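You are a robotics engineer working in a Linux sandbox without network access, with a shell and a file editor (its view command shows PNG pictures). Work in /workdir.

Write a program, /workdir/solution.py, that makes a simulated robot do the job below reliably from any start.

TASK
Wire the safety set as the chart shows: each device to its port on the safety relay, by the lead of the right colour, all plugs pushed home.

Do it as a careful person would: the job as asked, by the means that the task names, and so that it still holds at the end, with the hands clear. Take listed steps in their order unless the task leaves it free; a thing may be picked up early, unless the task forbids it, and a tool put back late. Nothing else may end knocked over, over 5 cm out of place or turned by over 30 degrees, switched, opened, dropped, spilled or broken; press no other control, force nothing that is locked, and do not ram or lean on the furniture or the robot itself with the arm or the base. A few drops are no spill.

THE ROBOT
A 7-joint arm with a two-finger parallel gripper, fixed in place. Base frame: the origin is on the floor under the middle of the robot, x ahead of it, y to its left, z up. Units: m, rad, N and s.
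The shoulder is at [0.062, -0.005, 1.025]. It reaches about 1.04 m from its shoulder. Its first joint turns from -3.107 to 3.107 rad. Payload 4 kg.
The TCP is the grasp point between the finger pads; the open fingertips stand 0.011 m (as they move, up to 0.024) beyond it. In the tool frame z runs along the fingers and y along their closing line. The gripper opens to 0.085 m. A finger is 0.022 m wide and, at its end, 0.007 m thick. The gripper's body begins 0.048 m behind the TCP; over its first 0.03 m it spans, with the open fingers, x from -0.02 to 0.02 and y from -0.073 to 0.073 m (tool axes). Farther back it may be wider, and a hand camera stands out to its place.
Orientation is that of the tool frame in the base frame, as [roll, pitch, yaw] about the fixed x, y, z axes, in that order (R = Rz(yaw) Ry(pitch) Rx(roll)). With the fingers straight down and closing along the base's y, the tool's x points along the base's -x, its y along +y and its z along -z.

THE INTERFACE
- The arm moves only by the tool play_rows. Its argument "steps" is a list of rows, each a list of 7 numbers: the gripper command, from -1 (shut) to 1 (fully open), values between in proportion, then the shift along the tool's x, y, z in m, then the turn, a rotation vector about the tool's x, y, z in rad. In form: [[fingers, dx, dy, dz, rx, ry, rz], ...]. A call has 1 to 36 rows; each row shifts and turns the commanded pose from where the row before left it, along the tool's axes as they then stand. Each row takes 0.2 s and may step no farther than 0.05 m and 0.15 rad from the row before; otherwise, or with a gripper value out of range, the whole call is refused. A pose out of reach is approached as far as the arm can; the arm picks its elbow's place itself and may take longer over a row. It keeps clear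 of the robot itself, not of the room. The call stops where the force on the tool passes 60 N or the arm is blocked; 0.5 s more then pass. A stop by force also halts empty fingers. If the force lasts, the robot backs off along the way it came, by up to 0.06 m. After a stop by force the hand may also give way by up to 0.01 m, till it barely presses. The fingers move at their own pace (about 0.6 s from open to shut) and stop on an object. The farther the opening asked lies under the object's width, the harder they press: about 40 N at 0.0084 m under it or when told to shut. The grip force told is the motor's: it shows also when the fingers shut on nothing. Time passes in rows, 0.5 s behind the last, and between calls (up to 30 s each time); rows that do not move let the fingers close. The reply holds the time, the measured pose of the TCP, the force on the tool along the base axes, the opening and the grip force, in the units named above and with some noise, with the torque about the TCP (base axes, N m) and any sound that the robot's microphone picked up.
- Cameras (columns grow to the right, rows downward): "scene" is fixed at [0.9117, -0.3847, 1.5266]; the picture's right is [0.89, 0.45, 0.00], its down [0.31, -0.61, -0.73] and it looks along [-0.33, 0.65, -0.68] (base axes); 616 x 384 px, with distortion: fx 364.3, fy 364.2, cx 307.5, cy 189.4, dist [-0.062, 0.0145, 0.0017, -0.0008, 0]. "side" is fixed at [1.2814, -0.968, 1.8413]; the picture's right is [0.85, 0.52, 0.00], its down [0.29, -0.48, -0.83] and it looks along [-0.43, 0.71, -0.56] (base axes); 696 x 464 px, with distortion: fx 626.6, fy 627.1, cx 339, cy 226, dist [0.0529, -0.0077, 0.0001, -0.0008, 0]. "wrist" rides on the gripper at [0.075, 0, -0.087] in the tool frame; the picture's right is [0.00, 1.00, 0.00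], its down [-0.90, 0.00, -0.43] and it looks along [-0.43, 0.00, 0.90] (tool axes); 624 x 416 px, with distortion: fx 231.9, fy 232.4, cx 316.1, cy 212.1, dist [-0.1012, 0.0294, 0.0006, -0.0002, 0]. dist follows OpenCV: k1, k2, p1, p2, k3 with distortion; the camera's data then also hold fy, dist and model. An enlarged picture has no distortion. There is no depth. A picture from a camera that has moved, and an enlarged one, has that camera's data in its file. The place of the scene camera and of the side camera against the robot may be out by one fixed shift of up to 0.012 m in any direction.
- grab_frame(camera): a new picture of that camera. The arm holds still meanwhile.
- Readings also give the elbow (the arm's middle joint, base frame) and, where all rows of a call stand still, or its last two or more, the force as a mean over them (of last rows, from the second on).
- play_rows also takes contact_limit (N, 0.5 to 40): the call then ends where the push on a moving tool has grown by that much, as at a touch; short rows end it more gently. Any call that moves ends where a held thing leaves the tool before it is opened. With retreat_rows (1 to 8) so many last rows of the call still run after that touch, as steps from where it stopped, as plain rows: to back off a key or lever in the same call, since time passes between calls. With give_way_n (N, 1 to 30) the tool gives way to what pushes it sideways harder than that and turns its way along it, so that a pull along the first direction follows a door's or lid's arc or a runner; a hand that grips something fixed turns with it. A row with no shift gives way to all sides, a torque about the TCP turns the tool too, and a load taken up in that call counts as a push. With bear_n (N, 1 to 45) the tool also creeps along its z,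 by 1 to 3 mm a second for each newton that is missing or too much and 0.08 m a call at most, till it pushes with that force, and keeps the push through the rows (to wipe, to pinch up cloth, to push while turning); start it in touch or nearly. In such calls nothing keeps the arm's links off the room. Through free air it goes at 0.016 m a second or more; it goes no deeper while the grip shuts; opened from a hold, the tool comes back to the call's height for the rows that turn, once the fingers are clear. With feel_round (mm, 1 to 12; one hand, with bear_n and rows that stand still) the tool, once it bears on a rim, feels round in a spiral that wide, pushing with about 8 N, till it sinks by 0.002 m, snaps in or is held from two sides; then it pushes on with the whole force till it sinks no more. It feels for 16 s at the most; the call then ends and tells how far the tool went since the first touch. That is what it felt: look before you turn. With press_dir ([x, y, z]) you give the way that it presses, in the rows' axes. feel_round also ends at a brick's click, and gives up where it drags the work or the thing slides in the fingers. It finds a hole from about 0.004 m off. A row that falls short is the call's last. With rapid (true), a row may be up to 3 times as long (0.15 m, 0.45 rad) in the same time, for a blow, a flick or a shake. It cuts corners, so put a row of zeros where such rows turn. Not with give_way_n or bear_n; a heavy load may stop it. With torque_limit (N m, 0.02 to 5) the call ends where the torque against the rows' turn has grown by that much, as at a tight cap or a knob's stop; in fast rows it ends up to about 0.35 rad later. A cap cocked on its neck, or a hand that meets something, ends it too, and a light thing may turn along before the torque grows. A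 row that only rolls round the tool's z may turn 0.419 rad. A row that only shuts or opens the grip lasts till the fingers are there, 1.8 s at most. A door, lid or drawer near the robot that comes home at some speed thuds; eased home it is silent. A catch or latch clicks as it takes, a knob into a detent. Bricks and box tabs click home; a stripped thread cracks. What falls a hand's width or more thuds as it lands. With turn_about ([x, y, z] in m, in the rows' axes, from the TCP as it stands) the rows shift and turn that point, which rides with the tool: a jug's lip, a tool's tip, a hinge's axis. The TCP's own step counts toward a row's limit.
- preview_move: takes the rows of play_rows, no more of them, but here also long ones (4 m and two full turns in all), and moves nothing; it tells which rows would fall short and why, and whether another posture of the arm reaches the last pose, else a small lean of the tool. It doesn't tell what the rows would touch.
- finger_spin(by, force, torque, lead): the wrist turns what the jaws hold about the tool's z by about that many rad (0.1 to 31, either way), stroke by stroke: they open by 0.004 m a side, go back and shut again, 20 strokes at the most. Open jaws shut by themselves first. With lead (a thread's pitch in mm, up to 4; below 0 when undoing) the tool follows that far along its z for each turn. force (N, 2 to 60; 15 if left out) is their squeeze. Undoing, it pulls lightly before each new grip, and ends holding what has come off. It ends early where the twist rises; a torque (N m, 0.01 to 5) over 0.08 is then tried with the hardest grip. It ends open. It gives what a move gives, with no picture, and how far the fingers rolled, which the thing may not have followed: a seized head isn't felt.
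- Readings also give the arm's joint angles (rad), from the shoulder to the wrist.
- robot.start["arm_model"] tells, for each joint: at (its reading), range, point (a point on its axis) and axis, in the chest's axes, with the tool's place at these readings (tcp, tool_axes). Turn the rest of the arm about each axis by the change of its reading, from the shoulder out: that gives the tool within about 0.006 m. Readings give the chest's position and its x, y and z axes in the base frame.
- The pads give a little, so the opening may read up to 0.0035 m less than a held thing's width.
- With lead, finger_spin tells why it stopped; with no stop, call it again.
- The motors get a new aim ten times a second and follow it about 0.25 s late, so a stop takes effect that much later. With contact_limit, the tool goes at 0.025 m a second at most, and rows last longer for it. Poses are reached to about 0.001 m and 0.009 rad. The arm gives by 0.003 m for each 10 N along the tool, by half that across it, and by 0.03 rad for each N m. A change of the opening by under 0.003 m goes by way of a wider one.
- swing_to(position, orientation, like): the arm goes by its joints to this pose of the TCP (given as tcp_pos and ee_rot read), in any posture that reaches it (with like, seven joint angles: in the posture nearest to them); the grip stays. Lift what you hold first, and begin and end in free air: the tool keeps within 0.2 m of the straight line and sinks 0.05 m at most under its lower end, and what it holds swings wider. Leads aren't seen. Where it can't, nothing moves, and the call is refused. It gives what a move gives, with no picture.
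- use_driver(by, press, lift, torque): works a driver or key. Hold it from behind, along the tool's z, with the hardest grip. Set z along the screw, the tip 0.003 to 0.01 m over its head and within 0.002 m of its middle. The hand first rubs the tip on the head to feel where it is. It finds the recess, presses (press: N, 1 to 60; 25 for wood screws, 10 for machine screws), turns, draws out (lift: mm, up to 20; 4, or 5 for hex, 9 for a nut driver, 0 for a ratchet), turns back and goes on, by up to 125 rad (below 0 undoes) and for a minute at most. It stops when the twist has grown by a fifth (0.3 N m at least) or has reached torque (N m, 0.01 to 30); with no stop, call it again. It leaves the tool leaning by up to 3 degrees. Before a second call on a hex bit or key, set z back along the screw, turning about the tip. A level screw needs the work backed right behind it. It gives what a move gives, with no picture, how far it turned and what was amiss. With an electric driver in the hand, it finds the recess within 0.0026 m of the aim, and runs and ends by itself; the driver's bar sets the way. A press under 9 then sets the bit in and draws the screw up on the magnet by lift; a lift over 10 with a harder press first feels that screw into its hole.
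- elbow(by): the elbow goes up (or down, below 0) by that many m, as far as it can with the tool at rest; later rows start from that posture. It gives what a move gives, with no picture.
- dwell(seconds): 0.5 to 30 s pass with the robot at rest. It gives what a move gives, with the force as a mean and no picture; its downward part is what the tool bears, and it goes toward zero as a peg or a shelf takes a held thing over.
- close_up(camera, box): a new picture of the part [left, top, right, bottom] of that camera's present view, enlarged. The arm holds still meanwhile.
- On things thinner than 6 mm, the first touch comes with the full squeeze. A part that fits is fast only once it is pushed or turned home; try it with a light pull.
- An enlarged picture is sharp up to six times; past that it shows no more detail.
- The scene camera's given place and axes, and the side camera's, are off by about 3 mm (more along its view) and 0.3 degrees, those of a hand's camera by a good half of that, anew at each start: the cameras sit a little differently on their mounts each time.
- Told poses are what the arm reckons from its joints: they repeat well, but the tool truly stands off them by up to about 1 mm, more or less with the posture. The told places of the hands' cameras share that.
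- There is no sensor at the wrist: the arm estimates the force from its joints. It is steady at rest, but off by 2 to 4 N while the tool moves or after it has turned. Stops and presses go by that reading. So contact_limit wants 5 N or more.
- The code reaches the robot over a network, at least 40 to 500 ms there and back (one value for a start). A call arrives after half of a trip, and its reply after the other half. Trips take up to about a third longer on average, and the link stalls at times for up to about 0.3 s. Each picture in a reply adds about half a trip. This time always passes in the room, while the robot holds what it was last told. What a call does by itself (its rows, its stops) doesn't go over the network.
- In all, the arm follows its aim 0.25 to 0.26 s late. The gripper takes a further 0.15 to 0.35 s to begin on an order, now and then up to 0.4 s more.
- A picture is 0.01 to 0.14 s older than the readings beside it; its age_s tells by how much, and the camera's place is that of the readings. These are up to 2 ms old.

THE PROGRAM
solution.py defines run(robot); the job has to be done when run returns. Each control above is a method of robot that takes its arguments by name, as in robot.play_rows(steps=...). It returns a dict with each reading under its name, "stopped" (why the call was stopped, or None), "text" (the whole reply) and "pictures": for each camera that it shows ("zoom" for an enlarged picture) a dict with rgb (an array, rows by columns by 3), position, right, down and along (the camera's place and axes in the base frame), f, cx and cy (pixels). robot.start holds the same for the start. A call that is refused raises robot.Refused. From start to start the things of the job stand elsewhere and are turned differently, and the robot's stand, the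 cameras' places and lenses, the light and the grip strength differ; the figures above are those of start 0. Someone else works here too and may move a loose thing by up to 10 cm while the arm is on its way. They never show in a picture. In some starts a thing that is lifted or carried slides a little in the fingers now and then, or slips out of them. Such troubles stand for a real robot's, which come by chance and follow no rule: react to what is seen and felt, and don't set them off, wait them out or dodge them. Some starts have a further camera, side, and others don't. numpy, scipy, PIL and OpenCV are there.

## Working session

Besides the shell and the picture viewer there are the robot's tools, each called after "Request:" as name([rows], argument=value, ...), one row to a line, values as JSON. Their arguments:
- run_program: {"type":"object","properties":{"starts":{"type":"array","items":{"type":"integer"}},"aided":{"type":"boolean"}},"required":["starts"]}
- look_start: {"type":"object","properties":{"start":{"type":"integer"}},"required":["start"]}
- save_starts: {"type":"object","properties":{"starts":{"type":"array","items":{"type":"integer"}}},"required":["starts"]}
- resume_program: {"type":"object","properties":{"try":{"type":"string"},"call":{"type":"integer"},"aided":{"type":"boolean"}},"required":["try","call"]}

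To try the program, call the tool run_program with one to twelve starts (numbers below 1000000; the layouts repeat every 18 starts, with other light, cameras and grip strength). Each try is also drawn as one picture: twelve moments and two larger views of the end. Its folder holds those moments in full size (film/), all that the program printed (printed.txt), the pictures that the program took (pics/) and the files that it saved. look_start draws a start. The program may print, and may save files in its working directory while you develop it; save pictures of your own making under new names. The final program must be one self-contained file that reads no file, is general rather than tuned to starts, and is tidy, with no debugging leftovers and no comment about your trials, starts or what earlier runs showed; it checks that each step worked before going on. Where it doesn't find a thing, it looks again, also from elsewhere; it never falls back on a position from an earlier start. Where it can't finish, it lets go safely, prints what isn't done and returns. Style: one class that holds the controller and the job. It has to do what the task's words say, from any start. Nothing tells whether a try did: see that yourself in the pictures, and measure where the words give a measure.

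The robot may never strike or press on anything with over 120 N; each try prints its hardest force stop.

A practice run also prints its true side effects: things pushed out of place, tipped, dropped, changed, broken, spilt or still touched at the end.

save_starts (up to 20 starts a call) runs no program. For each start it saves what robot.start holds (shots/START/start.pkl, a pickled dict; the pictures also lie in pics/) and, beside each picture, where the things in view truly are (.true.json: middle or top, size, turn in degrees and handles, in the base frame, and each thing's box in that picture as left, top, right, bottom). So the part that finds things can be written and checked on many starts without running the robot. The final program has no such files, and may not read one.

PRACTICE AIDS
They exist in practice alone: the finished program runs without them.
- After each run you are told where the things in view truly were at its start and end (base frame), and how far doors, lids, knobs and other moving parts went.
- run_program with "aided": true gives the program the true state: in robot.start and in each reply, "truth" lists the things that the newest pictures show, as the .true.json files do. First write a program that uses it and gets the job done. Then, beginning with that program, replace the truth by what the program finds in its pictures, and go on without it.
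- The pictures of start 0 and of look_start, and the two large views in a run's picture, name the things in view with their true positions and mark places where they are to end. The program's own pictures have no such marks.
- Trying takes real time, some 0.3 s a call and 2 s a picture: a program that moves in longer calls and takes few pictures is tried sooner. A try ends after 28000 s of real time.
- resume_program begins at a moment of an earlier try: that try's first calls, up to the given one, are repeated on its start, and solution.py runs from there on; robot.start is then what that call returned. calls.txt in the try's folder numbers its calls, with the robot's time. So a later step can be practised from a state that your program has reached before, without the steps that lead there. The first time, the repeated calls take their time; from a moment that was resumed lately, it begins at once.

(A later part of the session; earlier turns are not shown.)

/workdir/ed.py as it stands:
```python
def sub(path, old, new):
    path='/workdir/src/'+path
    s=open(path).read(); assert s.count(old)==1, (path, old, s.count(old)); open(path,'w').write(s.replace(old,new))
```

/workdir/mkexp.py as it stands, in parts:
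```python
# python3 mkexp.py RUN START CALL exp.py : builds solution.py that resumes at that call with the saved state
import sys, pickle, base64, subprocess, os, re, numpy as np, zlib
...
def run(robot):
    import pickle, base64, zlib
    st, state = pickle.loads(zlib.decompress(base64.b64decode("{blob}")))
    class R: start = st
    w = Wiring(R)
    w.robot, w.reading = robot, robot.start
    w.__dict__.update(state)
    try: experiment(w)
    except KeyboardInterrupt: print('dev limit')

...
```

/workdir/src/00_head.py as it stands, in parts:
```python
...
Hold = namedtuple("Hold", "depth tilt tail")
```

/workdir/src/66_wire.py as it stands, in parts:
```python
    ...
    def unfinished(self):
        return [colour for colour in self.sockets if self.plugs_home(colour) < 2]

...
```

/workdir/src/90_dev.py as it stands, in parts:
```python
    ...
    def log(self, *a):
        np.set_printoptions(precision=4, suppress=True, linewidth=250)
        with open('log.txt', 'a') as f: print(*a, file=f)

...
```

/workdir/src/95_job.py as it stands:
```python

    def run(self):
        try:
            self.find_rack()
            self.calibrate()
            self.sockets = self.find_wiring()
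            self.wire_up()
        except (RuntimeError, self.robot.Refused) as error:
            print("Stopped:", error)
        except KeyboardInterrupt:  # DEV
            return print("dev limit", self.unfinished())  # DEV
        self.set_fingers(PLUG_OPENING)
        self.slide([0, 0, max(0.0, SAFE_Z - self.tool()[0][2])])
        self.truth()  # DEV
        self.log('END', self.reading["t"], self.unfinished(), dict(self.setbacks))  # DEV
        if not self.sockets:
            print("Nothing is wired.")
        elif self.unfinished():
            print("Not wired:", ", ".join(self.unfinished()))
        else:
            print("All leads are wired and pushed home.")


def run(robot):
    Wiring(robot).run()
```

Request:
run_program(starts=[20,22,23,24,25,28,32,34], aided=true)

```text
start 20: the program crashed; ended at 3 s after 1 calls; force stops 0; side effects: none; picture: runs/021_start20/film.png
truly, at the start (base frame, m): yellow lead middle [0.58, -0.416, 0.743]; yellow plug middle [0.678, -0.36, 0.748], turned -74.0 degrees; yellow plug middle [0.693, -0.414, 0.748], turned -75.0 degrees; blue lead middle [0.365, 0.387, 0.743]; blue plug middle [0.476, 0.411, 0.748], turned -92.0 degrees; blue plug middle [0.474, 0.355, 0.748], turned -92.0 degrees; red lead middle [0.559, 0.296, 0.743]; red plug middle [0.667, 0.329, 0.748], turned -87.0 degrees; red plug middle [0.67, 0.274, 0.748], turned -87.0 degrees; orange lead middle [0.387, -0.03, 0.743]; orange plug middle [0.39, 0.166, 0.748], turned 174.0 degrees; orange plug middle [0.387, -0.225, 0.748], turned 5.0 degrees; green lead middle [0.503, -0.485, 0.743]; green plug middle [0.617, -0.494, 0.748], turned -104.0 degrees; green plug middle [0.598, -0.545, 0.748], turned -111.0 degrees
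truly, at the end (base frame, m): yellow lead middle [0.58, -0.416, 0.743]; yellow plug middle [0.678, -0.36, 0.748], turned -74.0 degrees; yellow plug middle [0.693, -0.414, 0.748], turned -75.0 degrees; blue lead middle [0.365, 0.387, 0.743]; blue plug middle [0.476, 0.411, 0.748], turned -92.0 degrees; blue plug middle [0.474, 0.355, 0.748], turned -92.0 degrees; red lead middle [0.559, 0.296, 0.743]; red plug middle [0.667, 0.329, 0.748], turned -87.0 degrees; red plug middle [0.67, 0.274, 0.748], turned -87.0 degrees; orange lead middle [0.387, -0.03, 0.743]; orange plug middle [0.39, 0.166, 0.748], turned 174.0 degrees; orange plug middle [0.387, -0.225, 0.748], turned 5.0 degrees; green lead middle [0.503, -0.485, 0.743]; green plug middle [0.617, -0.494, 0.748], turned -104.0 degrees; green plug middle [0.598, -0.545, 0.748], turned -111.0 degrees
Traceback (most recent call last):
  File "solution.py", line 1243, in run
    Wiring(robot).run()
    ~~~~~~~~~~~~~~~~~^^
  File "solution.py", line 1222, in run
    self.find_rack()
    ~~~~~~~~~~~~~~^^
  File "solution.py", line 693, in find_rack
    self.play([(position + max(0.0, top + 0.28 - position[2]) * UP, axes)])
    ~~~~~~~~~^^^^^^^^^^^^^^^^^^^^^^^^^^^^^^^^^^^^^^^^^^^^^^^^^^^^^^^^^^^^^^
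  File "solution.py", line 631, in play
    self.trace(position if first + 36 >= len(rows) else None)  # DEV
    ~~~~~~~~~~^^^^^^^^^^^^^^^^^^^^^^^^^^^^^^^^^^^^^^^^^^^^^^^
  File "solution.py", line 1203, in trace
    pickle.dump((L['t'], {k: v for k, v in self.__dict__.items() if k not in ('robot', 'start', 'lens', 'reading', 'face_views', 'in_sight', 'maps')}), f)
    ~~~~~~~~~~~^^^^^^^^^^^^^^^^^^^^^^^^^^^^^^^^^^^^^^^^^^^^^^^^^^^^^^^^^^^^^^^^^^^^^^^^^^^^^^^^^^^^^^^^^^^^^^^^^^^^^^^^^^^^^^^^^^^^^^^^^^^^^^^^^^^^^^^^^^^
_pickle.PicklingError: Can't pickle <class '<run_path>.Hold'>: import of module '<run_path>' failed

start 22: the program crashed; ended at 2 s after 1 calls; force stops 0; side effects: none; picture: runs/021_start22/film.png
truly, at the start (base frame, m): yellow lead middle [0.571, -0.382, 0.743]; yellow plug middle [0.685, -0.381, 0.748], turned -107.0 degrees; yellow plug middle [0.669, -0.433, 0.748], turned -107.0 degrees; blue lead middle [0.402, 0.406, 0.743]; blue plug middle [0.515, 0.396, 0.748], turned -109.0 degrees; blue plug middle [0.497, 0.343, 0.748], turned -109.0 degrees; red lead middle [0.49, 0.282, 0.743]; red plug middle [0.587, 0.341, 0.748], turned -73.0 degrees; red plug middle [0.603, 0.288, 0.748], turned -73.0 degrees; orange lead middle [0.445, -0.023, 0.743]; orange plug middle [0.423, 0.172, 0.748], turned -179.0 degrees; orange plug middle [0.469, -0.217, 0.748], turned 12.0 degrees; green lead middle [0.552, -0.551, 0.743]; green plug middle [0.66, -0.516, 0.748], turned -86.0 degrees; green plug middle [0.664, -0.571, 0.748], turned -86.0 degrees
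truly, at the end (base frame, m): yellow lead middle [0.571, -0.382, 0.743]; yellow plug middle [0.685, -0.381, 0.748], turned -107.0 degrees; yellow plug middle [0.669, -0.433, 0.748], turned -107.0 degrees; blue lead middle [0.402, 0.406, 0.743]; blue plug middle [0.515, 0.396, 0.748], turned -109.0 degrees; blue plug middle [0.497, 0.343, 0.748], turned -109.0 degrees; red lead middle [0.49, 0.282, 0.743]; red plug middle [0.587, 0.341, 0.748], turned -73.0 degrees; red plug middle [0.603, 0.288, 0.748], turned -73.0 degrees; orange lead middle [0.445, -0.023, 0.743]; orange plug middle [0.423, 0.172, 0.748], turned -179.0 degrees; orange plug middle [0.469, -0.217, 0.748], turned 12.0 degrees; green lead middle [0.552, -0.551, 0.743]; green plug middle [0.66, -0.516, 0.748], turned -86.0 degrees; green plug middle [0.664, -0.571, 0.748], turned -86.0 degrees
Traceback (most recent call last):
  File "solution.py", line 1243, in run
    Wiring(robot).run()
    ~~~~~~~~~~~~~~~~~^^
  File "solution.py", line 1222, in run
    self.find_rack()
    ~~~~~~~~~~~~~~^^
  File "solution.py", line 693, in find_rack
    self.play([(position + max(0.0, top + 0.28 - position[2]) * UP, axes)])
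    ~~~~~~~~~^^^^^^^^^^^^^^^^^^^^^^^^^^^^^^^^^^^^^^^^^^^^^^^^^^^^^^^^^^^^^^
  File "solution.py", line 631, in play
    self.trace(position if first + 36 >= len(rows) else None)  # DEV
    ~~~~~~~~~~^^^^^^^^^^^^^^^^^^^^^^^^^^^^^^^^^^^^^^^^^^^^^^^
  File "solution.py", line 1203, in trace
    pickle.dump((L['t'], {k: v for k, v in self.__dict__.items() if k not in ('robot', 'start', 'lens', 'reading', 'face_views', 'in_sight', 'maps')}), f)
    ~~~~~~~~~~~^^^^^^^^^^^^^^^^^^^^^^^^^^^^^^^^^^^^^^^^^^^^^^^^^^^^^^^^^^^^^^^^^^^^^^^^^^^^^^^^^^^^^^^^^^^^^^^^^^^^^^^^^^^^^^^^^^^^^^^^^^^^^^^^^^^^^^^^^^^
_pickle.PicklingError: Can't pickle <class '<run_path>.Hold'>: import of module '<run_path>' failed

start 23: the program crashed; ended at 2 s after 1 calls; force stops 0; side effects: none; picture: runs/021_start23/film.png
truly, at the start (base frame, m): yellow lead middle [0.6, -0.272, 0.761]; yellow plug middle [0.679, -0.194, 0.748], turned -65.0 degrees; yellow plug middle [0.703, -0.245, 0.748], turned -65.0 degrees; blue lead middle [0.53, 0.477, 0.744]; blue plug middle [0.637, 0.515, 0.748], turned -84.0 degrees; blue plug middle [0.642, 0.46, 0.748], turned -88.0 degrees; red lead middle [0.461, 0.417, 0.746]; red plug middle [0.57, 0.411, 0.748], turned -111.0 degrees; red plug middle [0.559, 0.354, 0.748], turned -107.0 degrees; orange lead middle [0.367, 0.076, 0.743]; orange plug middle [0.347, 0.271, 0.748], turned -179.0 degrees; orange plug middle [0.39, -0.118, 0.748], turned 11.0 degrees; green lead middle [0.406, -0.348, 0.743]; green plug middle [0.513, -0.387, 0.748], turned -125.0 degrees; green plug middle [0.481, -0.433, 0.748], turned -125.0 degrees
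truly, at the end (base frame, m): yellow lead middle [0.6, -0.272, 0.761]; yellow plug middle [0.679, -0.194, 0.748], turned -65.0 degrees; yellow plug middle [0.703, -0.245, 0.748], turned -65.0 degrees; blue lead middle [0.53, 0.477, 0.744]; blue plug middle [0.637, 0.515, 0.748], turned -84.0 degrees; blue plug middle [0.642, 0.46, 0.748], turned -88.0 degrees; red lead middle [0.461, 0.417, 0.746]; red plug middle [0.57, 0.411, 0.748], turned -111.0 degrees; red plug middle [0.559, 0.354, 0.748], turned -107.0 degrees; orange lead middle [0.367, 0.076, 0.743]; orange plug middle [0.347, 0.271, 0.748], turned -179.0 degrees; orange plug middle [0.39, -0.118, 0.748], turned 11.0 degrees; green lead middle [0.406, -0.348, 0.743]; green plug middle [0.513, -0.387, 0.748], turned -125.0 degrees; green plug middle [0.481, -0.433, 0.748], turned -125.0 degrees
Traceback (most recent call last):
  File "solution.py", line 1243, in run
    Wiring(robot).run()
    ~~~~~~~~~~~~~~~~~^^
  File "solution.py", line 1222, in run
    self.find_rack()
    ~~~~~~~~~~~~~~^^
  File "solution.py", line 693, in find_rack
    self.play([(position + max(0.0, top + 0.28 - position[2]) * UP, axes)])
    ~~~~~~~~~^^^^^^^^^^^^^^^^^^^^^^^^^^^^^^^^^^^^^^^^^^^^^^^^^^^^^^^^^^^^^^
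  File "solution.py", line 631, in play
    self.trace(position if first + 36 >= len(rows) else None)  # DEV
    ~~~~~~~~~~^^^^^^^^^^^^^^^^^^^^^^^^^^^^^^^^^^^^^^^^^^^^^^^
  File "solution.py", line 1203, in trace
    pickle.dump((L['t'], {k: v for k, v in self.__dict__.items() if k not in ('robot', 'start', 'lens', 'reading', 'face_views', 'in_sight', 'maps')}), f)
    ~~~~~~~~~~~^^^^^^^^^^^^^^^^^^^^^^^^^^^^^^^^^^^^^^^^^^^^^^^^^^^^^^^^^^^^^^^^^^^^^^^^^^^^^^^^^^^^^^^^^^^^^^^^^^^^^^^^^^^^^^^^^^^^^^^^^^^^^^^^^^^^^^^^^^^
_pickle.PicklingError: Can't pickle <class '<run_path>.Hold'>: import of module '<run_path>' failed

start 24: the program crashed; ended at 2 s after 1 calls; force stops 0; side effects: none; picture: runs/021_start24/film.png
truly, at the start (base frame, m): yellow lead middle [0.757, 0.251, 0.743]; yellow plug middle [0.845, 0.322, 0.748], turned -66.0 degrees; yellow plug middle [0.868, 0.271, 0.748], turned -66.0 degrees; blue lead middle [0.078, 0.667, 0.743]; blue plug middle [0.122, 0.771, 0.748], turned -37.0 degrees; blue plug middle [0.166, 0.738, 0.748], turned -37.0 degrees; red lead middle [0.166, 0.534, 0.743]; red plug middle [0.154, 0.647, 0.748], turned -9.0 degrees; red plug middle [0.209, 0.638, 0.748], turned -9.0 degrees; orange lead middle [0.38, 0.381, 0.743]; orange plug middle [0.225, 0.501, 0.748], turned -133.0 degrees; orange plug middle [0.536, 0.262, 0.748], turned 58.0 degrees; green lead middle [0.649, 0.061, 0.743]; green plug middle [0.749, 0.114, 0.748], turned -76.0 degrees; green plug middle [0.762, 0.06, 0.748], turned -76.0 degrees
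truly, at the end (base frame, m): yellow lead middle [0.757, 0.251, 0.743]; yellow plug middle [0.845, 0.322, 0.748], turned -66.0 degrees; yellow plug middle [0.868, 0.271, 0.748], turned -66.0 degrees; blue lead middle [0.078, 0.667, 0.743]; blue plug middle [0.122, 0.771, 0.748], turned -37.0 degrees; blue plug middle [0.166, 0.738, 0.748], turned -37.0 degrees; red lead middle [0.166, 0.534, 0.743]; red plug middle [0.154, 0.647, 0.748], turned -9.0 degrees; red plug middle [0.209, 0.638, 0.748], turned -9.0 degrees; orange lead middle [0.38, 0.381, 0.743]; orange plug middle [0.225, 0.501, 0.748], turned -133.0 degrees; orange plug middle [0.536, 0.262, 0.748], turned 58.0 degrees; green lead middle [0.649, 0.061, 0.743]; green plug middle [0.749, 0.114, 0.748], turned -76.0 degrees; green plug middle [0.762, 0.06, 0.748], turned -76.0 degrees
Traceback (most recent call last):
  File "solution.py", line 1243, in run
    Wiring(robot).run()
    ~~~~~~~~~~~~~~~~~^^
  File "solution.py", line 1222, in run
    self.find_rack()
    ~~~~~~~~~~~~~~^^
  File "solution.py", line 693, in find_rack
    self.play([(position + max(0.0, top + 0.28 - position[2]) * UP, axes)])
    ~~~~~~~~~^^^^^^^^^^^^^^^^^^^^^^^^^^^^^^^^^^^^^^^^^^^^^^^^^^^^^^^^^^^^^^
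  File "solution.py", line 631, in play
    self.trace(position if first + 36 >= len(rows) else None)  # DEV
    ~~~~~~~~~~^^^^^^^^^^^^^^^^^^^^^^^^^^^^^^^^^^^^^^^^^^^^^^^
  File "solution.py", line 1203, in trace
    pickle.dump((L['t'], {k: v for k, v in self.__dict__.items() if k not in ('robot', 'start', 'lens', 'reading', 'face_views', 'in_sight', 'maps')}), f)
    ~~~~~~~~~~~^^^^^^^^^^^^^^^^^^^^^^^^^^^^^^^^^^^^^^^^^^^^^^^^^^^^^^^^^^^^^^^^^^^^^^^^^^^^^^^^^^^^^^^^^^^^^^^^^^^^^^^^^^^^^^^^^^^^^^^^^^^^^^^^^^^^^^^^^^^
_pickle.PicklingError: Can't pickle <class '<run_path>.Hold'>: import of module '<run_path>' failed

start 25: the program crashed; ended at 3 s after 1 calls; force stops 0; side effects: none; picture: runs/021_start25/film.png
truly, at the start (base frame, m): yellow lead middle [0.809, 0.097, 0.743]; yellow plug middle [0.865, 0.195, 0.748], turned -44.0 degrees; yellow plug middle [0.905, 0.156, 0.748], turned -44.0 degrees; blue lead middle [0.311, 0.653, 0.743]; blue plug middle [0.389, 0.736, 0.748], turned -57.0 degrees; blue plug middle [0.419, 0.689, 0.748], turned -57.0 degrees; red lead middle [0.236, 0.518, 0.743]; red plug middle [0.278, 0.623, 0.748], turned -37.0 degrees; red plug middle [0.323, 0.589, 0.748], turned -37.0 degrees; orange lead middle [0.399, 0.312, 0.743]; orange plug middle [0.226, 0.404, 0.748], turned -123.0 degrees; orange plug middle [0.573, 0.223, 0.748], turned 68.0 degrees; green lead middle [0.813, -0.101, 0.743]; green plug middle [0.809, 0.012, 0.748], turned -12.0 degrees; green plug middle [0.863, 0.0, 0.748], turned -12.0 degrees
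truly, at the end (base frame, m): yellow lead middle [0.809, 0.097, 0.743]; yellow plug middle [0.865, 0.195, 0.748], turned -44.0 degrees; yellow plug middle [0.905, 0.156, 0.748], turned -44.0 degrees; blue lead middle [0.311, 0.653, 0.743]; blue plug middle [0.389, 0.736, 0.748], turned -57.0 degrees; blue plug middle [0.419, 0.689, 0.748], turned -57.0 degrees; red lead middle [0.236, 0.518, 0.743]; red plug middle [0.278, 0.623, 0.748], turned -37.0 degrees; red plug middle [0.323, 0.589, 0.748], turned -37.0 degrees; orange lead middle [0.399, 0.312, 0.743]; orange plug middle [0.226, 0.404, 0.748], turned -123.0 degrees; orange plug middle [0.573, 0.223, 0.748], turned 68.0 degrees; green lead middle [0.813, -0.101, 0.743]; green plug middle [0.809, 0.012, 0.748], turned -12.0 degrees; green plug middle [0.863, 0.0, 0.748], turned -12.0 degrees
Traceback (most recent call last):
  File "solution.py", line 1243, in run
    Wiring(robot).run()
    ~~~~~~~~~~~~~~~~~^^
  File "solution.py", line 1222, in run
    self.find_rack()
    ~~~~~~~~~~~~~~^^
  File "solution.py", line 693, in find_rack
    self.play([(position + max(0.0, top + 0.28 - position[2]) * UP, axes)])
    ~~~~~~~~~^^^^^^^^^^^^^^^^^^^^^^^^^^^^^^^^^^^^^^^^^^^^^^^^^^^^^^^^^^^^^^
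  File "solution.py", line 631, in play
    self.trace(position if first + 36 >= len(rows) else None)  # DEV
    ~~~~~~~~~~^^^^^^^^^^^^^^^^^^^^^^^^^^^^^^^^^^^^^^^^^^^^^^^
  File "solution.py", line 1203, in trace
    pickle.dump((L['t'], {k: v for k, v in self.__dict__.items() if k not in ('robot', 'start', 'lens', 'reading', 'face_views', 'in_sight', 'maps')}), f)
    ~~~~~~~~~~~^^^^^^^^^^^^^^^^^^^^^^^^^^^^^^^^^^^^^^^^^^^^^^^^^^^^^^^^^^^^^^^^^^^^^^^^^^^^^^^^^^^^^^^^^^^^^^^^^^^^^^^^^^^^^^^^^^^^^^^^^^^^^^^^^^^^^^^^^^^
_pickle.PicklingError: Can't pickle <class '<run_path>.Hold'>: import of module '<run_path>' failed

start 28: the program crashed; ended at 3 s after 1 calls; force stops 0; side effects: none; picture: runs/021_start28/film.png
truly, at the start (base frame, m): yellow lead middle [0.588, 0.128, 0.743]; yellow plug middle [0.635, 0.23, 0.748], turned -39.0 degrees; yellow plug middle [0.678, 0.195, 0.748], turned -39.0 degrees; blue lead middle [0.18, 0.755, 0.743]; blue plug middle [0.272, 0.816, 0.748], turned -65.0 degrees; blue plug middle [0.295, 0.766, 0.748], turned -65.0 degrees; red lead middle [0.103, 0.596, 0.743]; red plug middle [0.146, 0.7, 0.748], turned -37.0 degrees; red plug middle [0.19, 0.667, 0.748], turned -37.0 degrees; orange lead middle [0.368, 0.332, 0.743]; orange plug middle [0.231, 0.472, 0.748], turned -141.0 degrees; orange plug middle [0.507, 0.194, 0.748], turned 50.0 degrees; green lead middle [0.701, 0.054, 0.743]; green plug middle [0.742, 0.16, 0.748], turned -36.0 degrees; green plug middle [0.787, 0.128, 0.748], turned -36.0 degrees
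truly, at the end (base frame, m): yellow lead middle [0.588, 0.128, 0.743]; yellow plug middle [0.635, 0.23, 0.748], turned -39.0 degrees; yellow plug middle [0.678, 0.195, 0.748], turned -39.0 degrees; blue lead middle [0.18, 0.755, 0.743]; blue plug middle [0.272, 0.816, 0.748], turned -65.0 degrees; blue plug middle [0.295, 0.766, 0.748], turned -65.0 degrees; red lead middle [0.103, 0.596, 0.743]; red plug middle [0.146, 0.7, 0.748], turned -37.0 degrees; red plug middle [0.19, 0.667, 0.748], turned -37.0 degrees; orange lead middle [0.368, 0.332, 0.743]; orange plug middle [0.231, 0.472, 0.748], turned -141.0 degrees; orange plug middle [0.507, 0.194, 0.748], turned 50.0 degrees; green lead middle [0.701, 0.054, 0.743]; green plug middle [0.742, 0.16, 0.748], turned -36.0 degrees; green plug middle [0.787, 0.128, 0.748], turned -36.0 degrees
Traceback (most recent call last):
  File "solution.py", line 1243, in run
    Wiring(robot).run()
    ~~~~~~~~~~~~~~~~~^^
  File "solution.py", line 1222, in run
    self.find_rack()
    ~~~~~~~~~~~~~~^^
  File "solution.py", line 693, in find_rack
    self.play([(position + max(0.0, top + 0.28 - position[2]) * UP, axes)])
    ~~~~~~~~~^^^^^^^^^^^^^^^^^^^^^^^^^^^^^^^^^^^^^^^^^^^^^^^^^^^^^^^^^^^^^^
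  File "solution.py", line 631, in play
    self.trace(position if first + 36 >= len(rows) else None)  # DEV
    ~~~~~~~~~~^^^^^^^^^^^^^^^^^^^^^^^^^^^^^^^^^^^^^^^^^^^^^^^
  File "solution.py", line 1203, in trace
    pickle.dump((L['t'], {k: v for k, v in self.__dict__.items() if k not in ('robot', 'start', 'lens', 'reading', 'face_views', 'in_sight', 'maps')}), f)
    ~~~~~~~~~~~^^^^^^^^^^^^^^^^^^^^^^^^^^^^^^^^^^^^^^^^^^^^^^^^^^^^^^^^^^^^^^^^^^^^^^^^^^^^^^^^^^^^^^^^^^^^^^^^^^^^^^^^^^^^^^^^^^^^^^^^^^^^^^^^^^^^^^^^^^^
_pickle.PicklingError: Can't pickle <class '<run_path>.Hold'>: import of module '<run_path>' failed

start 32: the program crashed; ended at 2 s after 1 calls; force stops 0; side effects: none; picture: runs/021_start32/film.png
truly, at the start (base frame, m): yellow lead middle [0.647, 0.049, 0.743]; yellow plug middle [0.692, 0.152, 0.748], turned -38.0 degrees; yellow plug middle [0.736, 0.118, 0.748], turned -38.0 degrees; blue lead middle [0.032, 0.653, 0.743]; blue plug middle [0.127, 0.715, 0.748], turned -71.0 degrees; blue plug middle [0.145, 0.662, 0.748], turned -71.0 degrees; red lead middle [0.151, 0.446, 0.743]; red plug middle [0.142, 0.558, 0.748], turned -10.0 degrees; red plug middle [0.197, 0.548, 0.748], turned -10.0 degrees; orange lead middle [0.307, 0.302, 0.743]; orange plug middle [0.143, 0.409, 0.748], turned -128.0 degrees; orange plug middle [0.472, 0.197, 0.748], turned 62.0 degrees; green lead middle [0.662, -0.109, 0.743]; green plug middle [0.685, 0.002, 0.748], turned -26.0 degrees; green plug middle [0.734, -0.022, 0.748], turned -26.0 degrees
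truly, at the end (base frame, m): yellow lead middle [0.647, 0.049, 0.743]; yellow plug middle [0.692, 0.152, 0.748], turned -38.0 degrees; yellow plug middle [0.736, 0.118, 0.748], turned -38.0 degrees; blue lead middle [0.032, 0.653, 0.743]; blue plug middle [0.127, 0.715, 0.748], turned -71.0 degrees; blue plug middle [0.145, 0.662, 0.748], turned -71.0 degrees; red lead middle [0.151, 0.446, 0.743]; red plug middle [0.142, 0.558, 0.748], turned -10.0 degrees; red plug middle [0.197, 0.548, 0.748], turned -10.0 degrees; orange lead middle [0.307, 0.302, 0.743]; orange plug middle [0.143, 0.409, 0.748], turned -128.0 degrees; orange plug middle [0.472, 0.197, 0.748], turned 62.0 degrees; green lead middle [0.662, -0.109, 0.743]; green plug middle [0.685, 0.002, 0.748], turned -26.0 degrees; green plug middle [0.734, -0.022, 0.748], turned -26.0 degrees
Traceback (most recent call last):
  File "solution.py", line 1243, in run
    Wiring(robot).run()
    ~~~~~~~~~~~~~~~~~^^
  File "solution.py", line 1222, in run
    self.find_rack()
    ~~~~~~~~~~~~~~^^
  File "solution.py", line 693, in find_rack
    self.play([(position + max(0.0, top + 0.28 - position[2]) * UP, axes)])
    ~~~~~~~~~^^^^^^^^^^^^^^^^^^^^^^^^^^^^^^^^^^^^^^^^^^^^^^^^^^^^^^^^^^^^^^
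  File "solution.py", line 631, in play
    self.trace(position if first + 36 >= len(rows) else None)  # DEV
    ~~~~~~~~~~^^^^^^^^^^^^^^^^^^^^^^^^^^^^^^^^^^^^^^^^^^^^^^^
  File "solution.py", line 1203, in trace
    pickle.dump((L['t'], {k: v for k, v in self.__dict__.items() if k not in ('robot', 'start', 'lens', 'reading', 'face_views', 'in_sight', 'maps')}), f)
    ~~~~~~~~~~~^^^^^^^^^^^^^^^^^^^^^^^^^^^^^^^^^^^^^^^^^^^^^^^^^^^^^^^^^^^^^^^^^^^^^^^^^^^^^^^^^^^^^^^^^^^^^^^^^^^^^^^^^^^^^^^^^^^^^^^^^^^^^^^^^^^^^^^^^^^
_pickle.PicklingError: Can't pickle <class '<run_path>.Hold'>: import of module '<run_path>' failed

start 34: the program crashed; ended at 2 s after 1 calls; force stops 0; side effects: none; picture: runs/021_start34/film.png
truly, at the start (base frame, m): yellow lead middle [0.634, -0.067, 0.745]; yellow plug middle [0.644, 0.046, 0.748], turned -19.0 degrees; yellow plug middle [0.696, 0.028, 0.748], turned -21.0 degrees; blue lead middle [0.137, 0.572, 0.743]; blue plug middle [0.147, 0.685, 0.748], turned -19.0 degrees; blue plug middle [0.199, 0.666, 0.748], turned -19.0 degrees; red lead middle [0.133, 0.435, 0.743]; red plug middle [0.189, 0.533, 0.748], turned -44.0 degrees; red plug middle [0.229, 0.494, 0.748], turned -44.0 degrees; orange lead middle [0.395, 0.251, 0.743]; orange plug middle [0.301, 0.423, 0.748], turned -156.0 degrees; orange plug middle [0.492, 0.081, 0.748], turned 34.0 degrees; green lead middle [0.725, -0.059, 0.743]; green plug middle [0.819, 0.005, 0.748], turned -70.0 degrees; green plug middle [0.838, -0.048, 0.748], turned -71.0 degrees
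truly, at the end (base frame, m): yellow lead middle [0.634, -0.067, 0.745]; yellow plug middle [0.644, 0.046, 0.748], turned -19.0 degrees; yellow plug middle [0.696, 0.028, 0.748], turned -21.0 degrees; blue lead middle [0.137, 0.572, 0.743]; blue plug middle [0.147, 0.685, 0.748], turned -19.0 degrees; blue plug middle [0.199, 0.666, 0.748], turned -19.0 degrees; red lead middle [0.133, 0.435, 0.743]; red plug middle [0.189, 0.533, 0.748], turned -44.0 degrees; red plug middle [0.229, 0.494, 0.748], turned -44.0 degrees; orange lead middle [0.395, 0.251, 0.743]; orange plug middle [0.301, 0.423, 0.748], turned -156.0 degrees; orange plug middle [0.492, 0.081, 0.748], turned 34.0 degrees; green lead middle [0.725, -0.059, 0.743]; green plug middle [0.819, 0.005, 0.748], turned -70.0 degrees; green plug middle [0.838, -0.048, 0.748], turned -71.0 degrees
Traceback (most recent call last):
  File "solution.py", line 1243, in run
    Wiring(robot).run()
    ~~~~~~~~~~~~~~~~~^^
  File "solution.py", line 1222, in run
    self.find_rack()
    ~~~~~~~~~~~~~~^^
  File "solution.py", line 693, in find_rack
    self.play([(position + max(0.0, top + 0.28 - position[2]) * UP, axes)])
    ~~~~~~~~~^^^^^^^^^^^^^^^^^^^^^^^^^^^^^^^^^^^^^^^^^^^^^^^^^^^^^^^^^^^^^^
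  File "solution.py", line 631, in play
    self.trace(position if first + 36 >= len(rows) else None)  # DEV
    ~~~~~~~~~~^^^^^^^^^^^^^^^^^^^^^^^^^^^^^^^^^^^^^^^^^^^^^^^
  File "solution.py", line 1203, in trace
    pickle.dump((L['t'], {k: v for k, v in self.__dict__.items() if k not in ('robot', 'start', 'lens', 'reading', 'face_views', 'in_sight', 'maps')}), f)
    ~~~~~~~~~~~^^^^^^^^^^^^^^^^^^^^^^^^^^^^^^^^^^^^^^^^^^^^^^^^^^^^^^^^^^^^^^^^^^^^^^^^^^^^^^^^^^^^^^^^^^^^^^^^^^^^^^^^^^^^^^^^^^^^^^^^^^^^^^^^^^^^^^^^^^^
_pickle.PicklingError: Can't pickle <class '<run_path>.Hold'>: import of module '<run_path>' failed
```

```bash
cd /workdir && python3 - <<'E'
from ed import sub
sub('90_dev.py',"{k: v for k, v in self.__dict__.items()","{k: (tuple(v) if k == 'hold' else v) for k, v in self.__dict__.items()")
sub('95_job.py',"""        except KeyboardInterrupt:  # DEV
            return print("dev limit", self.unfinished())  # DEV
""","""        except BaseException as error:  # DEV
            import traceback; self.log(traceback.format_exc()[-900:])  # DEV
            return print("dev stop", repr(error)[:80], self.unfinished())  # DEV
""")
s=open('mkexp.py').read().replace("    w.__dict__.update(state)\n","    w.__dict__.update(state); w.hold = Hold(*w.hold)\n"); open('mkexp.py','w').write(s)
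E
./build.sh
```

```text
(no output)
```

Request:
run_program(starts=[20,22,23,24,25,28,32,34], aided=true)

```text
start 20: the program ran to its end; ended at 1301 s after 698 calls; force stops 0; side effects: none; picture: runs/022_start20/film.png
truly, at the start (base frame, m): yellow lead middle [0.58, -0.416, 0.743]; yellow plug middle [0.678, -0.36, 0.748], turned -74.0 degrees; yellow plug middle [0.693, -0.414, 0.748], turned -75.0 degrees; blue lead middle [0.365, 0.387, 0.743]; blue plug middle [0.476, 0.411, 0.748], turned -92.0 degrees; blue plug middle [0.474, 0.355, 0.748], turned -92.0 degrees; red lead middle [0.559, 0.296, 0.743]; red plug middle [0.667, 0.329, 0.748], turned -87.0 degrees; red plug middle [0.67, 0.274, 0.748], turned -87.0 degrees; orange lead middle [0.387, -0.03, 0.743]; orange plug middle [0.39, 0.166, 0.748], turned 174.0 degrees; orange plug middle [0.387, -0.225, 0.748], turned 5.0 degrees; green lead middle [0.503, -0.485, 0.743]; green plug middle [0.617, -0.494, 0.748], turned -104.0 degrees; green plug middle [0.598, -0.545, 0.748], turned -111.0 degrees
truly, at the end (base frame, m): yellow lead middle [0.267, -0.213, 0.68]; yellow plug middle [0.253, -0.224, 0.509], turned 28.0 degrees; yellow plug middle [0.382, -0.145, 0.75], turned 90.0 degrees; blue lead middle [0.379, 0.003, 0.749]; blue plug middle [0.473, 0.108, 0.748], turned -64.0 degrees; blue plug middle [0.483, -0.073, 0.778], turned -90.0 degrees; red lead middle [0.402, -0.083, 0.756]; red plug middle [0.483, -0.179, 0.778], turned -90.0 degrees; red plug middle [0.483, 0.035, 0.778], turned -90.0 degrees; orange lead middle [0.393, -0.143, 0.756]; orange plug middle [0.483, -0.037, 0.778], turned 89.0 degrees; orange plug middle [0.483, -0.247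, 0.778], turned -90.0 degrees; green lead middle [0.522, -0.49, 0.743]; green plug middle [0.635, -0.496, 0.748], turned -109.0 degrees; green plug middle [0.618, -0.55, 0.748], turned -107.0 degrees
dev stop KeyboardInterrupt('dev limit') ['yellow', 'blue', 'green']

start 22: the program ran to its end; ended at 1123 s after 541 calls; force stops 0; side effects: none; picture: runs/022_start22/film.png
truly, at the start (base frame, m): yellow lead middle [0.571, -0.382, 0.743]; yellow plug middle [0.685, -0.381, 0.748], turned -107.0 degrees; yellow plug middle [0.669, -0.433, 0.748], turned -107.0 degrees; blue lead middle [0.402, 0.406, 0.743]; blue plug middle [0.515, 0.396, 0.748], turned -109.0 degrees; blue plug middle [0.497, 0.343, 0.748], turned -109.0 degrees; red lead middle [0.49, 0.282, 0.743]; red plug middle [0.587, 0.341, 0.748], turned -73.0 degrees; red plug middle [0.603, 0.288, 0.748], turned -73.0 degrees; orange lead middle [0.445, -0.023, 0.743]; orange plug middle [0.423, 0.172, 0.748], turned -179.0 degrees; orange plug middle [0.469, -0.217, 0.748], turned 12.0 degrees; green lead middle [0.552, -0.551, 0.743]; green plug middle [0.66, -0.516, 0.748], turned -86.0 degrees; green plug middle [0.664, -0.571, 0.748], turned -86.0 degrees
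truly, at the end (base frame, m): yellow lead middle [0.389, 0.081, 0.76]; yellow plug middle [0.483, -0.001, 0.778], turned -90.0 degrees; yellow plug middle [0.483, 0.175, 0.778], turned -90.0 degrees; blue lead middle [0.384, 0.017, 0.759]; blue plug middle [0.483, 0.105, 0.778], turned -90.0 degrees; blue plug middle [0.483, -0.073, 0.778], turned -90.0 degrees; red lead middle [0.392, -0.073, 0.757]; red plug middle [0.483, 0.035, 0.778], turned -90.0 degrees; red plug middle [0.483, -0.179, 0.778], turned -90.0 degrees; orange lead middle [0.392, -0.142, 0.757]; orange plug middle [0.483, -0.037, 0.778], turned 90.0 degrees; orange plug middle [0.483, -0.247, 0.778], turned -91.0 degrees; green lead middle [0.389, -0.21, 0.759]; green plug middle [0.483, -0.109, 0.778], turned -90.0 degrees; green plug middle [0.483, -0.315, 0.778], turned -90.0 degrees
All leads are wired and pushed home.

start 23: the program ran to its end; ended at 1106 s after 538 calls; force stops 0; side effects: none; picture: runs/022_start23/film.png
truly, at the start (base frame, m): yellow lead middle [0.6, -0.272, 0.761]; yellow plug middle [0.679, -0.194, 0.748], turned -65.0 degrees; yellow plug middle [0.703, -0.245, 0.748], turned -65.0 degrees; blue lead middle [0.53, 0.477, 0.744]; blue plug middle [0.637, 0.515, 0.748], turned -84.0 degrees; blue plug middle [0.642, 0.46, 0.748], turned -88.0 degrees; red lead middle [0.461, 0.417, 0.746]; red plug middle [0.57, 0.411, 0.748], turned -111.0 degrees; red plug middle [0.559, 0.354, 0.748], turned -107.0 degrees; orange lead middle [0.367, 0.076, 0.743]; orange plug middle [0.347, 0.271, 0.748], turned -179.0 degrees; orange plug middle [0.39, -0.118, 0.748], turned 11.0 degrees; green lead middle [0.406, -0.348, 0.743]; green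 plug middle [0.513, -0.387, 0.748], turned -125.0 degrees; green plug middle [0.481, -0.433, 0.748], turned -125.0 degrees
truly, at the end (base frame, m): yellow lead middle [0.385, 0.189, 0.76]; yellow plug middle [0.483, 0.099, 0.778], turned -90.0 degrees; yellow plug middle [0.483, 0.275, 0.778], turned 94.0 degrees; blue lead middle [0.384, 0.113, 0.762]; blue plug middle [0.483, 0.027, 0.778], turned 90.0 degrees; blue plug middle [0.483, 0.205, 0.778], turned 90.0 degrees; red lead middle [0.396, 0.03, 0.756]; red plug middle [0.483, -0.079, 0.778], turned -90.0 degrees; red plug middle [0.483, 0.135, 0.778], turned -91.0 degrees; orange lead middle [0.392, -0.043, 0.757]; orange plug middle [0.483, 0.063, 0.778], turned -90.0 degrees; orange plug middle [0.483, -0.147, 0.778], turned 90.0 degrees; green lead middle [0.389, -0.108, 0.758]; green plug middle [0.483, -0.009, 0.778], turned -90.0 degrees; green plug middle [0.483, -0.215, 0.778], turned -90.0 degrees; wiring chart middle [0.773, 0.076, 0.873], turned -81.0 degrees
All leads are wired and pushed home.

start 24: the program ran to its end; ended at 1116 s after 556 calls; force stops 0; side effects: none; picture: runs/022_start24/film.png
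truly, at the start (base frame, m): yellow lead middle [0.757, 0.251, 0.743]; yellow plug middle [0.845, 0.322, 0.748], turned -66.0 degrees; yellow plug middle [0.868, 0.271, 0.748], turned -66.0 degrees; blue lead middle [0.078, 0.667, 0.743]; blue plug middle [0.122, 0.771, 0.748], turned -37.0 degrees; blue plug middle [0.166, 0.738, 0.748], turned -37.0 degrees; red lead middle [0.166, 0.534, 0.743]; red plug middle [0.154, 0.647, 0.748], turned -9.0 degrees; red plug middle [0.209, 0.638, 0.748], turned -9.0 degrees; orange lead middle [0.38, 0.381, 0.743]; orange plug middle [0.225, 0.501, 0.748], turned -133.0 degrees; orange plug middle [0.536, 0.262, 0.748], turned 58.0 degrees; green lead middle [0.649, 0.061, 0.743]; green plug middle [0.749, 0.114, 0.748], turned -76.0 degrees; green plug middle [0.762, 0.06, 0.748], turned -76.0 degrees
truly, at the end (base frame, m): yellow lead middle [0.282, 0.473, 0.76]; yellow plug middle [0.288, 0.607, 0.778], turned -45.0 degrees; yellow plug middle [0.413, 0.482, 0.778], turned -45.0 degrees; blue lead middle [0.332, 0.424, 0.758]; blue plug middle [0.338, 0.557, 0.778], turned -45.0 degrees; blue plug middle [0.464, 0.431, 0.778], turned -45.0 degrees; red lead middle [0.398, 0.369, 0.756]; red plug middle [0.387, 0.508, 0.778], turned -45.0 degrees; red plug middle [0.539, 0.356, 0.778], turned -45.0 degrees; orange lead middle [0.449, 0.317, 0.759]; orange plug middle [0.438, 0.457, 0.778], turned -43.0 degrees; orange plug middle [0.587, 0.308, 0.778], turned -45.0 degrees; green lead middle [0.498, 0.266, 0.769]; green plug middle [0.635, 0.26, 0.778], turned -45.0 degrees; green plug middle [0.489, 0.406, 0.778], turned -45.0 degrees; wiring chart middle [0.709, 0.606, 0.873], turned -35.0 degrees
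All leads are wired and pushed home.

start 25: the program ran to its end; ended at 1042 s after 487 calls; force stops 0; side effects: none; picture: runs/022_start25/film.png
truly, at the start (base frame, m): yellow lead middle [0.809, 0.097, 0.743]; yellow plug middle [0.865, 0.195, 0.748], turned -44.0 degrees; yellow plug middle [0.905, 0.156, 0.748], turned -44.0 degrees; blue lead middle [0.311, 0.653, 0.743]; blue plug middle [0.389, 0.736, 0.748], turned -57.0 degrees; blue plug middle [0.419, 0.689, 0.748], turned -57.0 degrees; red lead middle [0.236, 0.518, 0.743]; red plug middle [0.278, 0.623, 0.748], turned -37.0 degrees; red plug middle [0.323, 0.589, 0.748], turned -37.0 degrees; orange lead middle [0.399, 0.312, 0.743]; orange plug middle [0.226, 0.404, 0.748], turned -123.0 degrees; orange plug middle [0.573, 0.223, 0.748], turned 68.0 degrees; green lead middle [0.813, -0.101, 0.743]; green plug middle [0.809, 0.012, 0.748], turned -12.0 degrees; green plug middle [0.863, 0.0, 0.748], turned -12.0 degrees
truly, at the end (base frame, m): yellow lead middle [0.337, 0.388, 0.766]; yellow plug middle [0.448, 0.376, 0.778], turned -45.0 degrees; yellow plug middle [0.324, 0.501, 0.778], turned -45.0 degrees; blue lead middle [0.367, 0.318, 0.759]; blue plug middle [0.373, 0.451, 0.778], turned -45.0 degrees; blue plug middle [0.499, 0.325, 0.778], turned -45.0 degrees; red lead middle [0.44, 0.259, 0.765]; red plug middle [0.574, 0.25, 0.778], turned -45.0 degrees; red plug middle [0.423, 0.402, 0.778], turned -45.0 degrees; orange lead middle [0.486, 0.212, 0.756]; orange plug middle [0.474, 0.351, 0.778], turned 135.0 degrees; orange plug middle [0.622, 0.202, 0.778], turned -57.0 degrees; green lead middle [0.53, 0.161, 0.759]; green plug middle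 [0.525, 0.3, 0.778], turned -45.0 degrees; green plug middle [0.67, 0.154, 0.778], turned -45.0 degrees; wiring chart middle [0.776, 0.54, 0.873], turned -51.0 degrees
All leads are wired and pushed home.

start 28: the program ran to its end; ended at 903 s after 436 calls; force stops 0; side effects: none; picture: runs/022_start28/film.png
truly, at the start (base frame, m): yellow lead middle [0.588, 0.128, 0.743]; yellow plug middle [0.635, 0.23, 0.748], turned -39.0 degrees; yellow plug middle [0.678, 0.195, 0.748], turned -39.0 degrees; blue lead middle [0.18, 0.755, 0.743]; blue plug middle [0.272, 0.816, 0.748], turned -65.0 degrees; blue plug middle [0.295, 0.766, 0.748], turned -65.0 degrees; red lead middle [0.103, 0.596, 0.743]; red plug middle [0.146, 0.7, 0.748], turned -37.0 degrees; red plug middle [0.19, 0.667, 0.748], turned -37.0 degrees; orange lead middle [0.368, 0.332, 0.743]; orange plug middle [0.231, 0.472, 0.748], turned -141.0 degrees; orange plug middle [0.507, 0.194, 0.748], turned 50.0 degrees; green lead middle [0.701, 0.054, 0.743]; green plug middle [0.742, 0.16, 0.748], turned -36.0 degrees; green plug middle [0.787, 0.128, 0.748], turned -36.0 degrees
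truly, at the end (base frame, m): yellow lead middle [0.21, 0.475, 0.759]; yellow plug middle [0.218, 0.607, 0.778], turned -45.0 degrees; yellow plug middle [0.342, 0.482, 0.778], turned -45.0 degrees; blue lead middle [0.288, 0.439, 0.773]; blue plug middle [0.393, 0.431, 0.778], turned 137.0 degrees; blue plug middle [0.267, 0.557, 0.778], turned -45.0 degrees; red lead middle [0.329, 0.369, 0.757]; red plug middle [0.317, 0.508, 0.778], turned -45.0 degrees; red plug middle [0.468, 0.356, 0.778], turned -45.0 degrees; orange lead middle [0.379, 0.319, 0.754]; orange plug middle [0.368, 0.457, 0.778], turned -45.0 degrees; orange plug middle [0.516, 0.308, 0.778], turned 136.0 degrees; green lead middle [0.424, 0.268, 0.759]; green plug middle [0.418, 0.406, 0.778], turned -45.0 degrees; green plug middle [0.564, 0.26, 0.778], turned -45.0 degrees; wiring chart middle [0.696, 0.549, 0.873], turned -37.0 degrees
All leads are wired and pushed home.

start 32: the program ran to its end; ended at 1138 s after 574 calls; force stops 0; side effects: none; picture: runs/022_start32/film.png
truly, at the start (base frame, m): yellow lead middle [0.647, 0.049, 0.743]; yellow plug middle [0.692, 0.152, 0.748], turned -38.0 degrees; yellow plug middle [0.736, 0.118, 0.748], turned -38.0 degrees; blue lead middle [0.032, 0.653, 0.743]; blue plug middle [0.127, 0.715, 0.748], turned -71.0 degrees; blue plug middle [0.145, 0.662, 0.748], turned -71.0 degrees; red lead middle [0.151, 0.446, 0.743]; red plug middle [0.142, 0.558, 0.748], turned -10.0 degrees; red plug middle [0.197, 0.548, 0.748], turned -10.0 degrees; orange lead middle [0.307, 0.302, 0.743]; orange plug middle [0.143, 0.409, 0.748], turned -128.0 degrees; orange plug middle [0.472, 0.197, 0.748], turned 62.0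 degrees; green lead middle [0.662, -0.109, 0.743]; green plug middle [0.685, 0.002, 0.748], turned -26.0 degrees; green plug middle [0.734, -0.022, 0.748], turned -26.0 degrees
truly, at the end (base frame, m): yellow lead middle [0.246, 0.368, 0.76]; yellow plug middle [0.253, 0.501, 0.778], turned -45.0 degrees; yellow plug middle [0.377, 0.376, 0.778], turned -45.0 degrees; blue lead middle [0.3, 0.317, 0.756]; blue plug middle [0.302, 0.451, 0.778], turned -44.0 degrees; blue plug middle [0.428, 0.325, 0.778], turned -45.0 degrees; red lead middle [0.371, 0.279, 0.754]; red plug middle [0.503, 0.25, 0.778], turned -45.0 degrees; red plug middle [0.352, 0.402, 0.778], turned -45.0 degrees; orange lead middle [0.421, 0.255, 0.774]; orange plug middle [0.551, 0.202, 0.778], turned -45.0 degrees; orange plug middle [0.403, 0.351, 0.778], turned -45.0 degrees; green lead middle [0.459, 0.162, 0.758]; green plug middle [0.454, 0.3, 0.778], turned -45.0 degrees; green plug middle [0.6, 0.154, 0.778], turned -45.0 degrees; wiring chart middle [0.755, 0.423, 0.873], turned -58.0 degrees
All leads are wired and pushed home.

start 34: the program ran to its end; ended at 1238 s after 626 calls; force stops 0; side effects: none; picture: runs/022_start34/film.png
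truly, at the start (base frame, m): yellow lead middle [0.634, -0.067, 0.745]; yellow plug middle [0.644, 0.046, 0.748], turned -19.0 degrees; yellow plug middle [0.696, 0.028, 0.748], turned -21.0 degrees; blue lead middle [0.137, 0.572, 0.743]; blue plug middle [0.147, 0.685, 0.748], turned -19.0 degrees; blue plug middle [0.199, 0.666, 0.748], turned -19.0 degrees; red lead middle [0.133, 0.435, 0.743]; red plug middle [0.189, 0.533, 0.748], turned -44.0 degrees; red plug middle [0.229, 0.494, 0.748], turned -44.0 degrees; orange lead middle [0.395, 0.251, 0.743]; orange plug middle [0.301, 0.423, 0.748], turned -156.0 degrees; orange plug middle [0.492, 0.081, 0.748], turned 34.0 degrees; green lead middle [0.725, -0.059, 0.743]; green plug middle [0.819, 0.005, 0.748], turned -70.0 degrees; green plug middle [0.838, -0.048, 0.748], turned -71.0 degrees
truly, at the end (base frame, m): yellow lead middle [0.309, 0.368, 0.774]; yellow plug middle [0.413, 0.341, 0.778], turned -45.0 degrees; yellow plug middle [0.288, 0.465, 0.778], turned -45.0 degrees; blue lead middle [0.331, 0.283, 0.759]; blue plug middle [0.338, 0.416, 0.778], turned -45.0 degrees; blue plug middle [0.464, 0.29, 0.778], turned -45.0 degrees; red lead middle [0.402, 0.226, 0.759]; red plug middle [0.539, 0.215, 0.778], turned 135.0 degrees; red plug middle [0.387, 0.366, 0.778], turned 135.0 degrees; orange lead middle [0.449, 0.178, 0.755]; orange plug middle [0.438, 0.315, 0.778], turned -44.0 degrees; orange plug middle [0.587, 0.167, 0.778], turned 136.0 degrees; green lead middle [0.534, 0.129, 0.765]; green plug middle [0.635, 0.119, 0.778], turned -45.0 degrees; green plug middle [0.489, 0.265, 0.778], turned -45.0 degrees; wiring chart middle [0.732, 0.416, 0.873], turned -54.0 degrees
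All leads are wired and pushed home.
```

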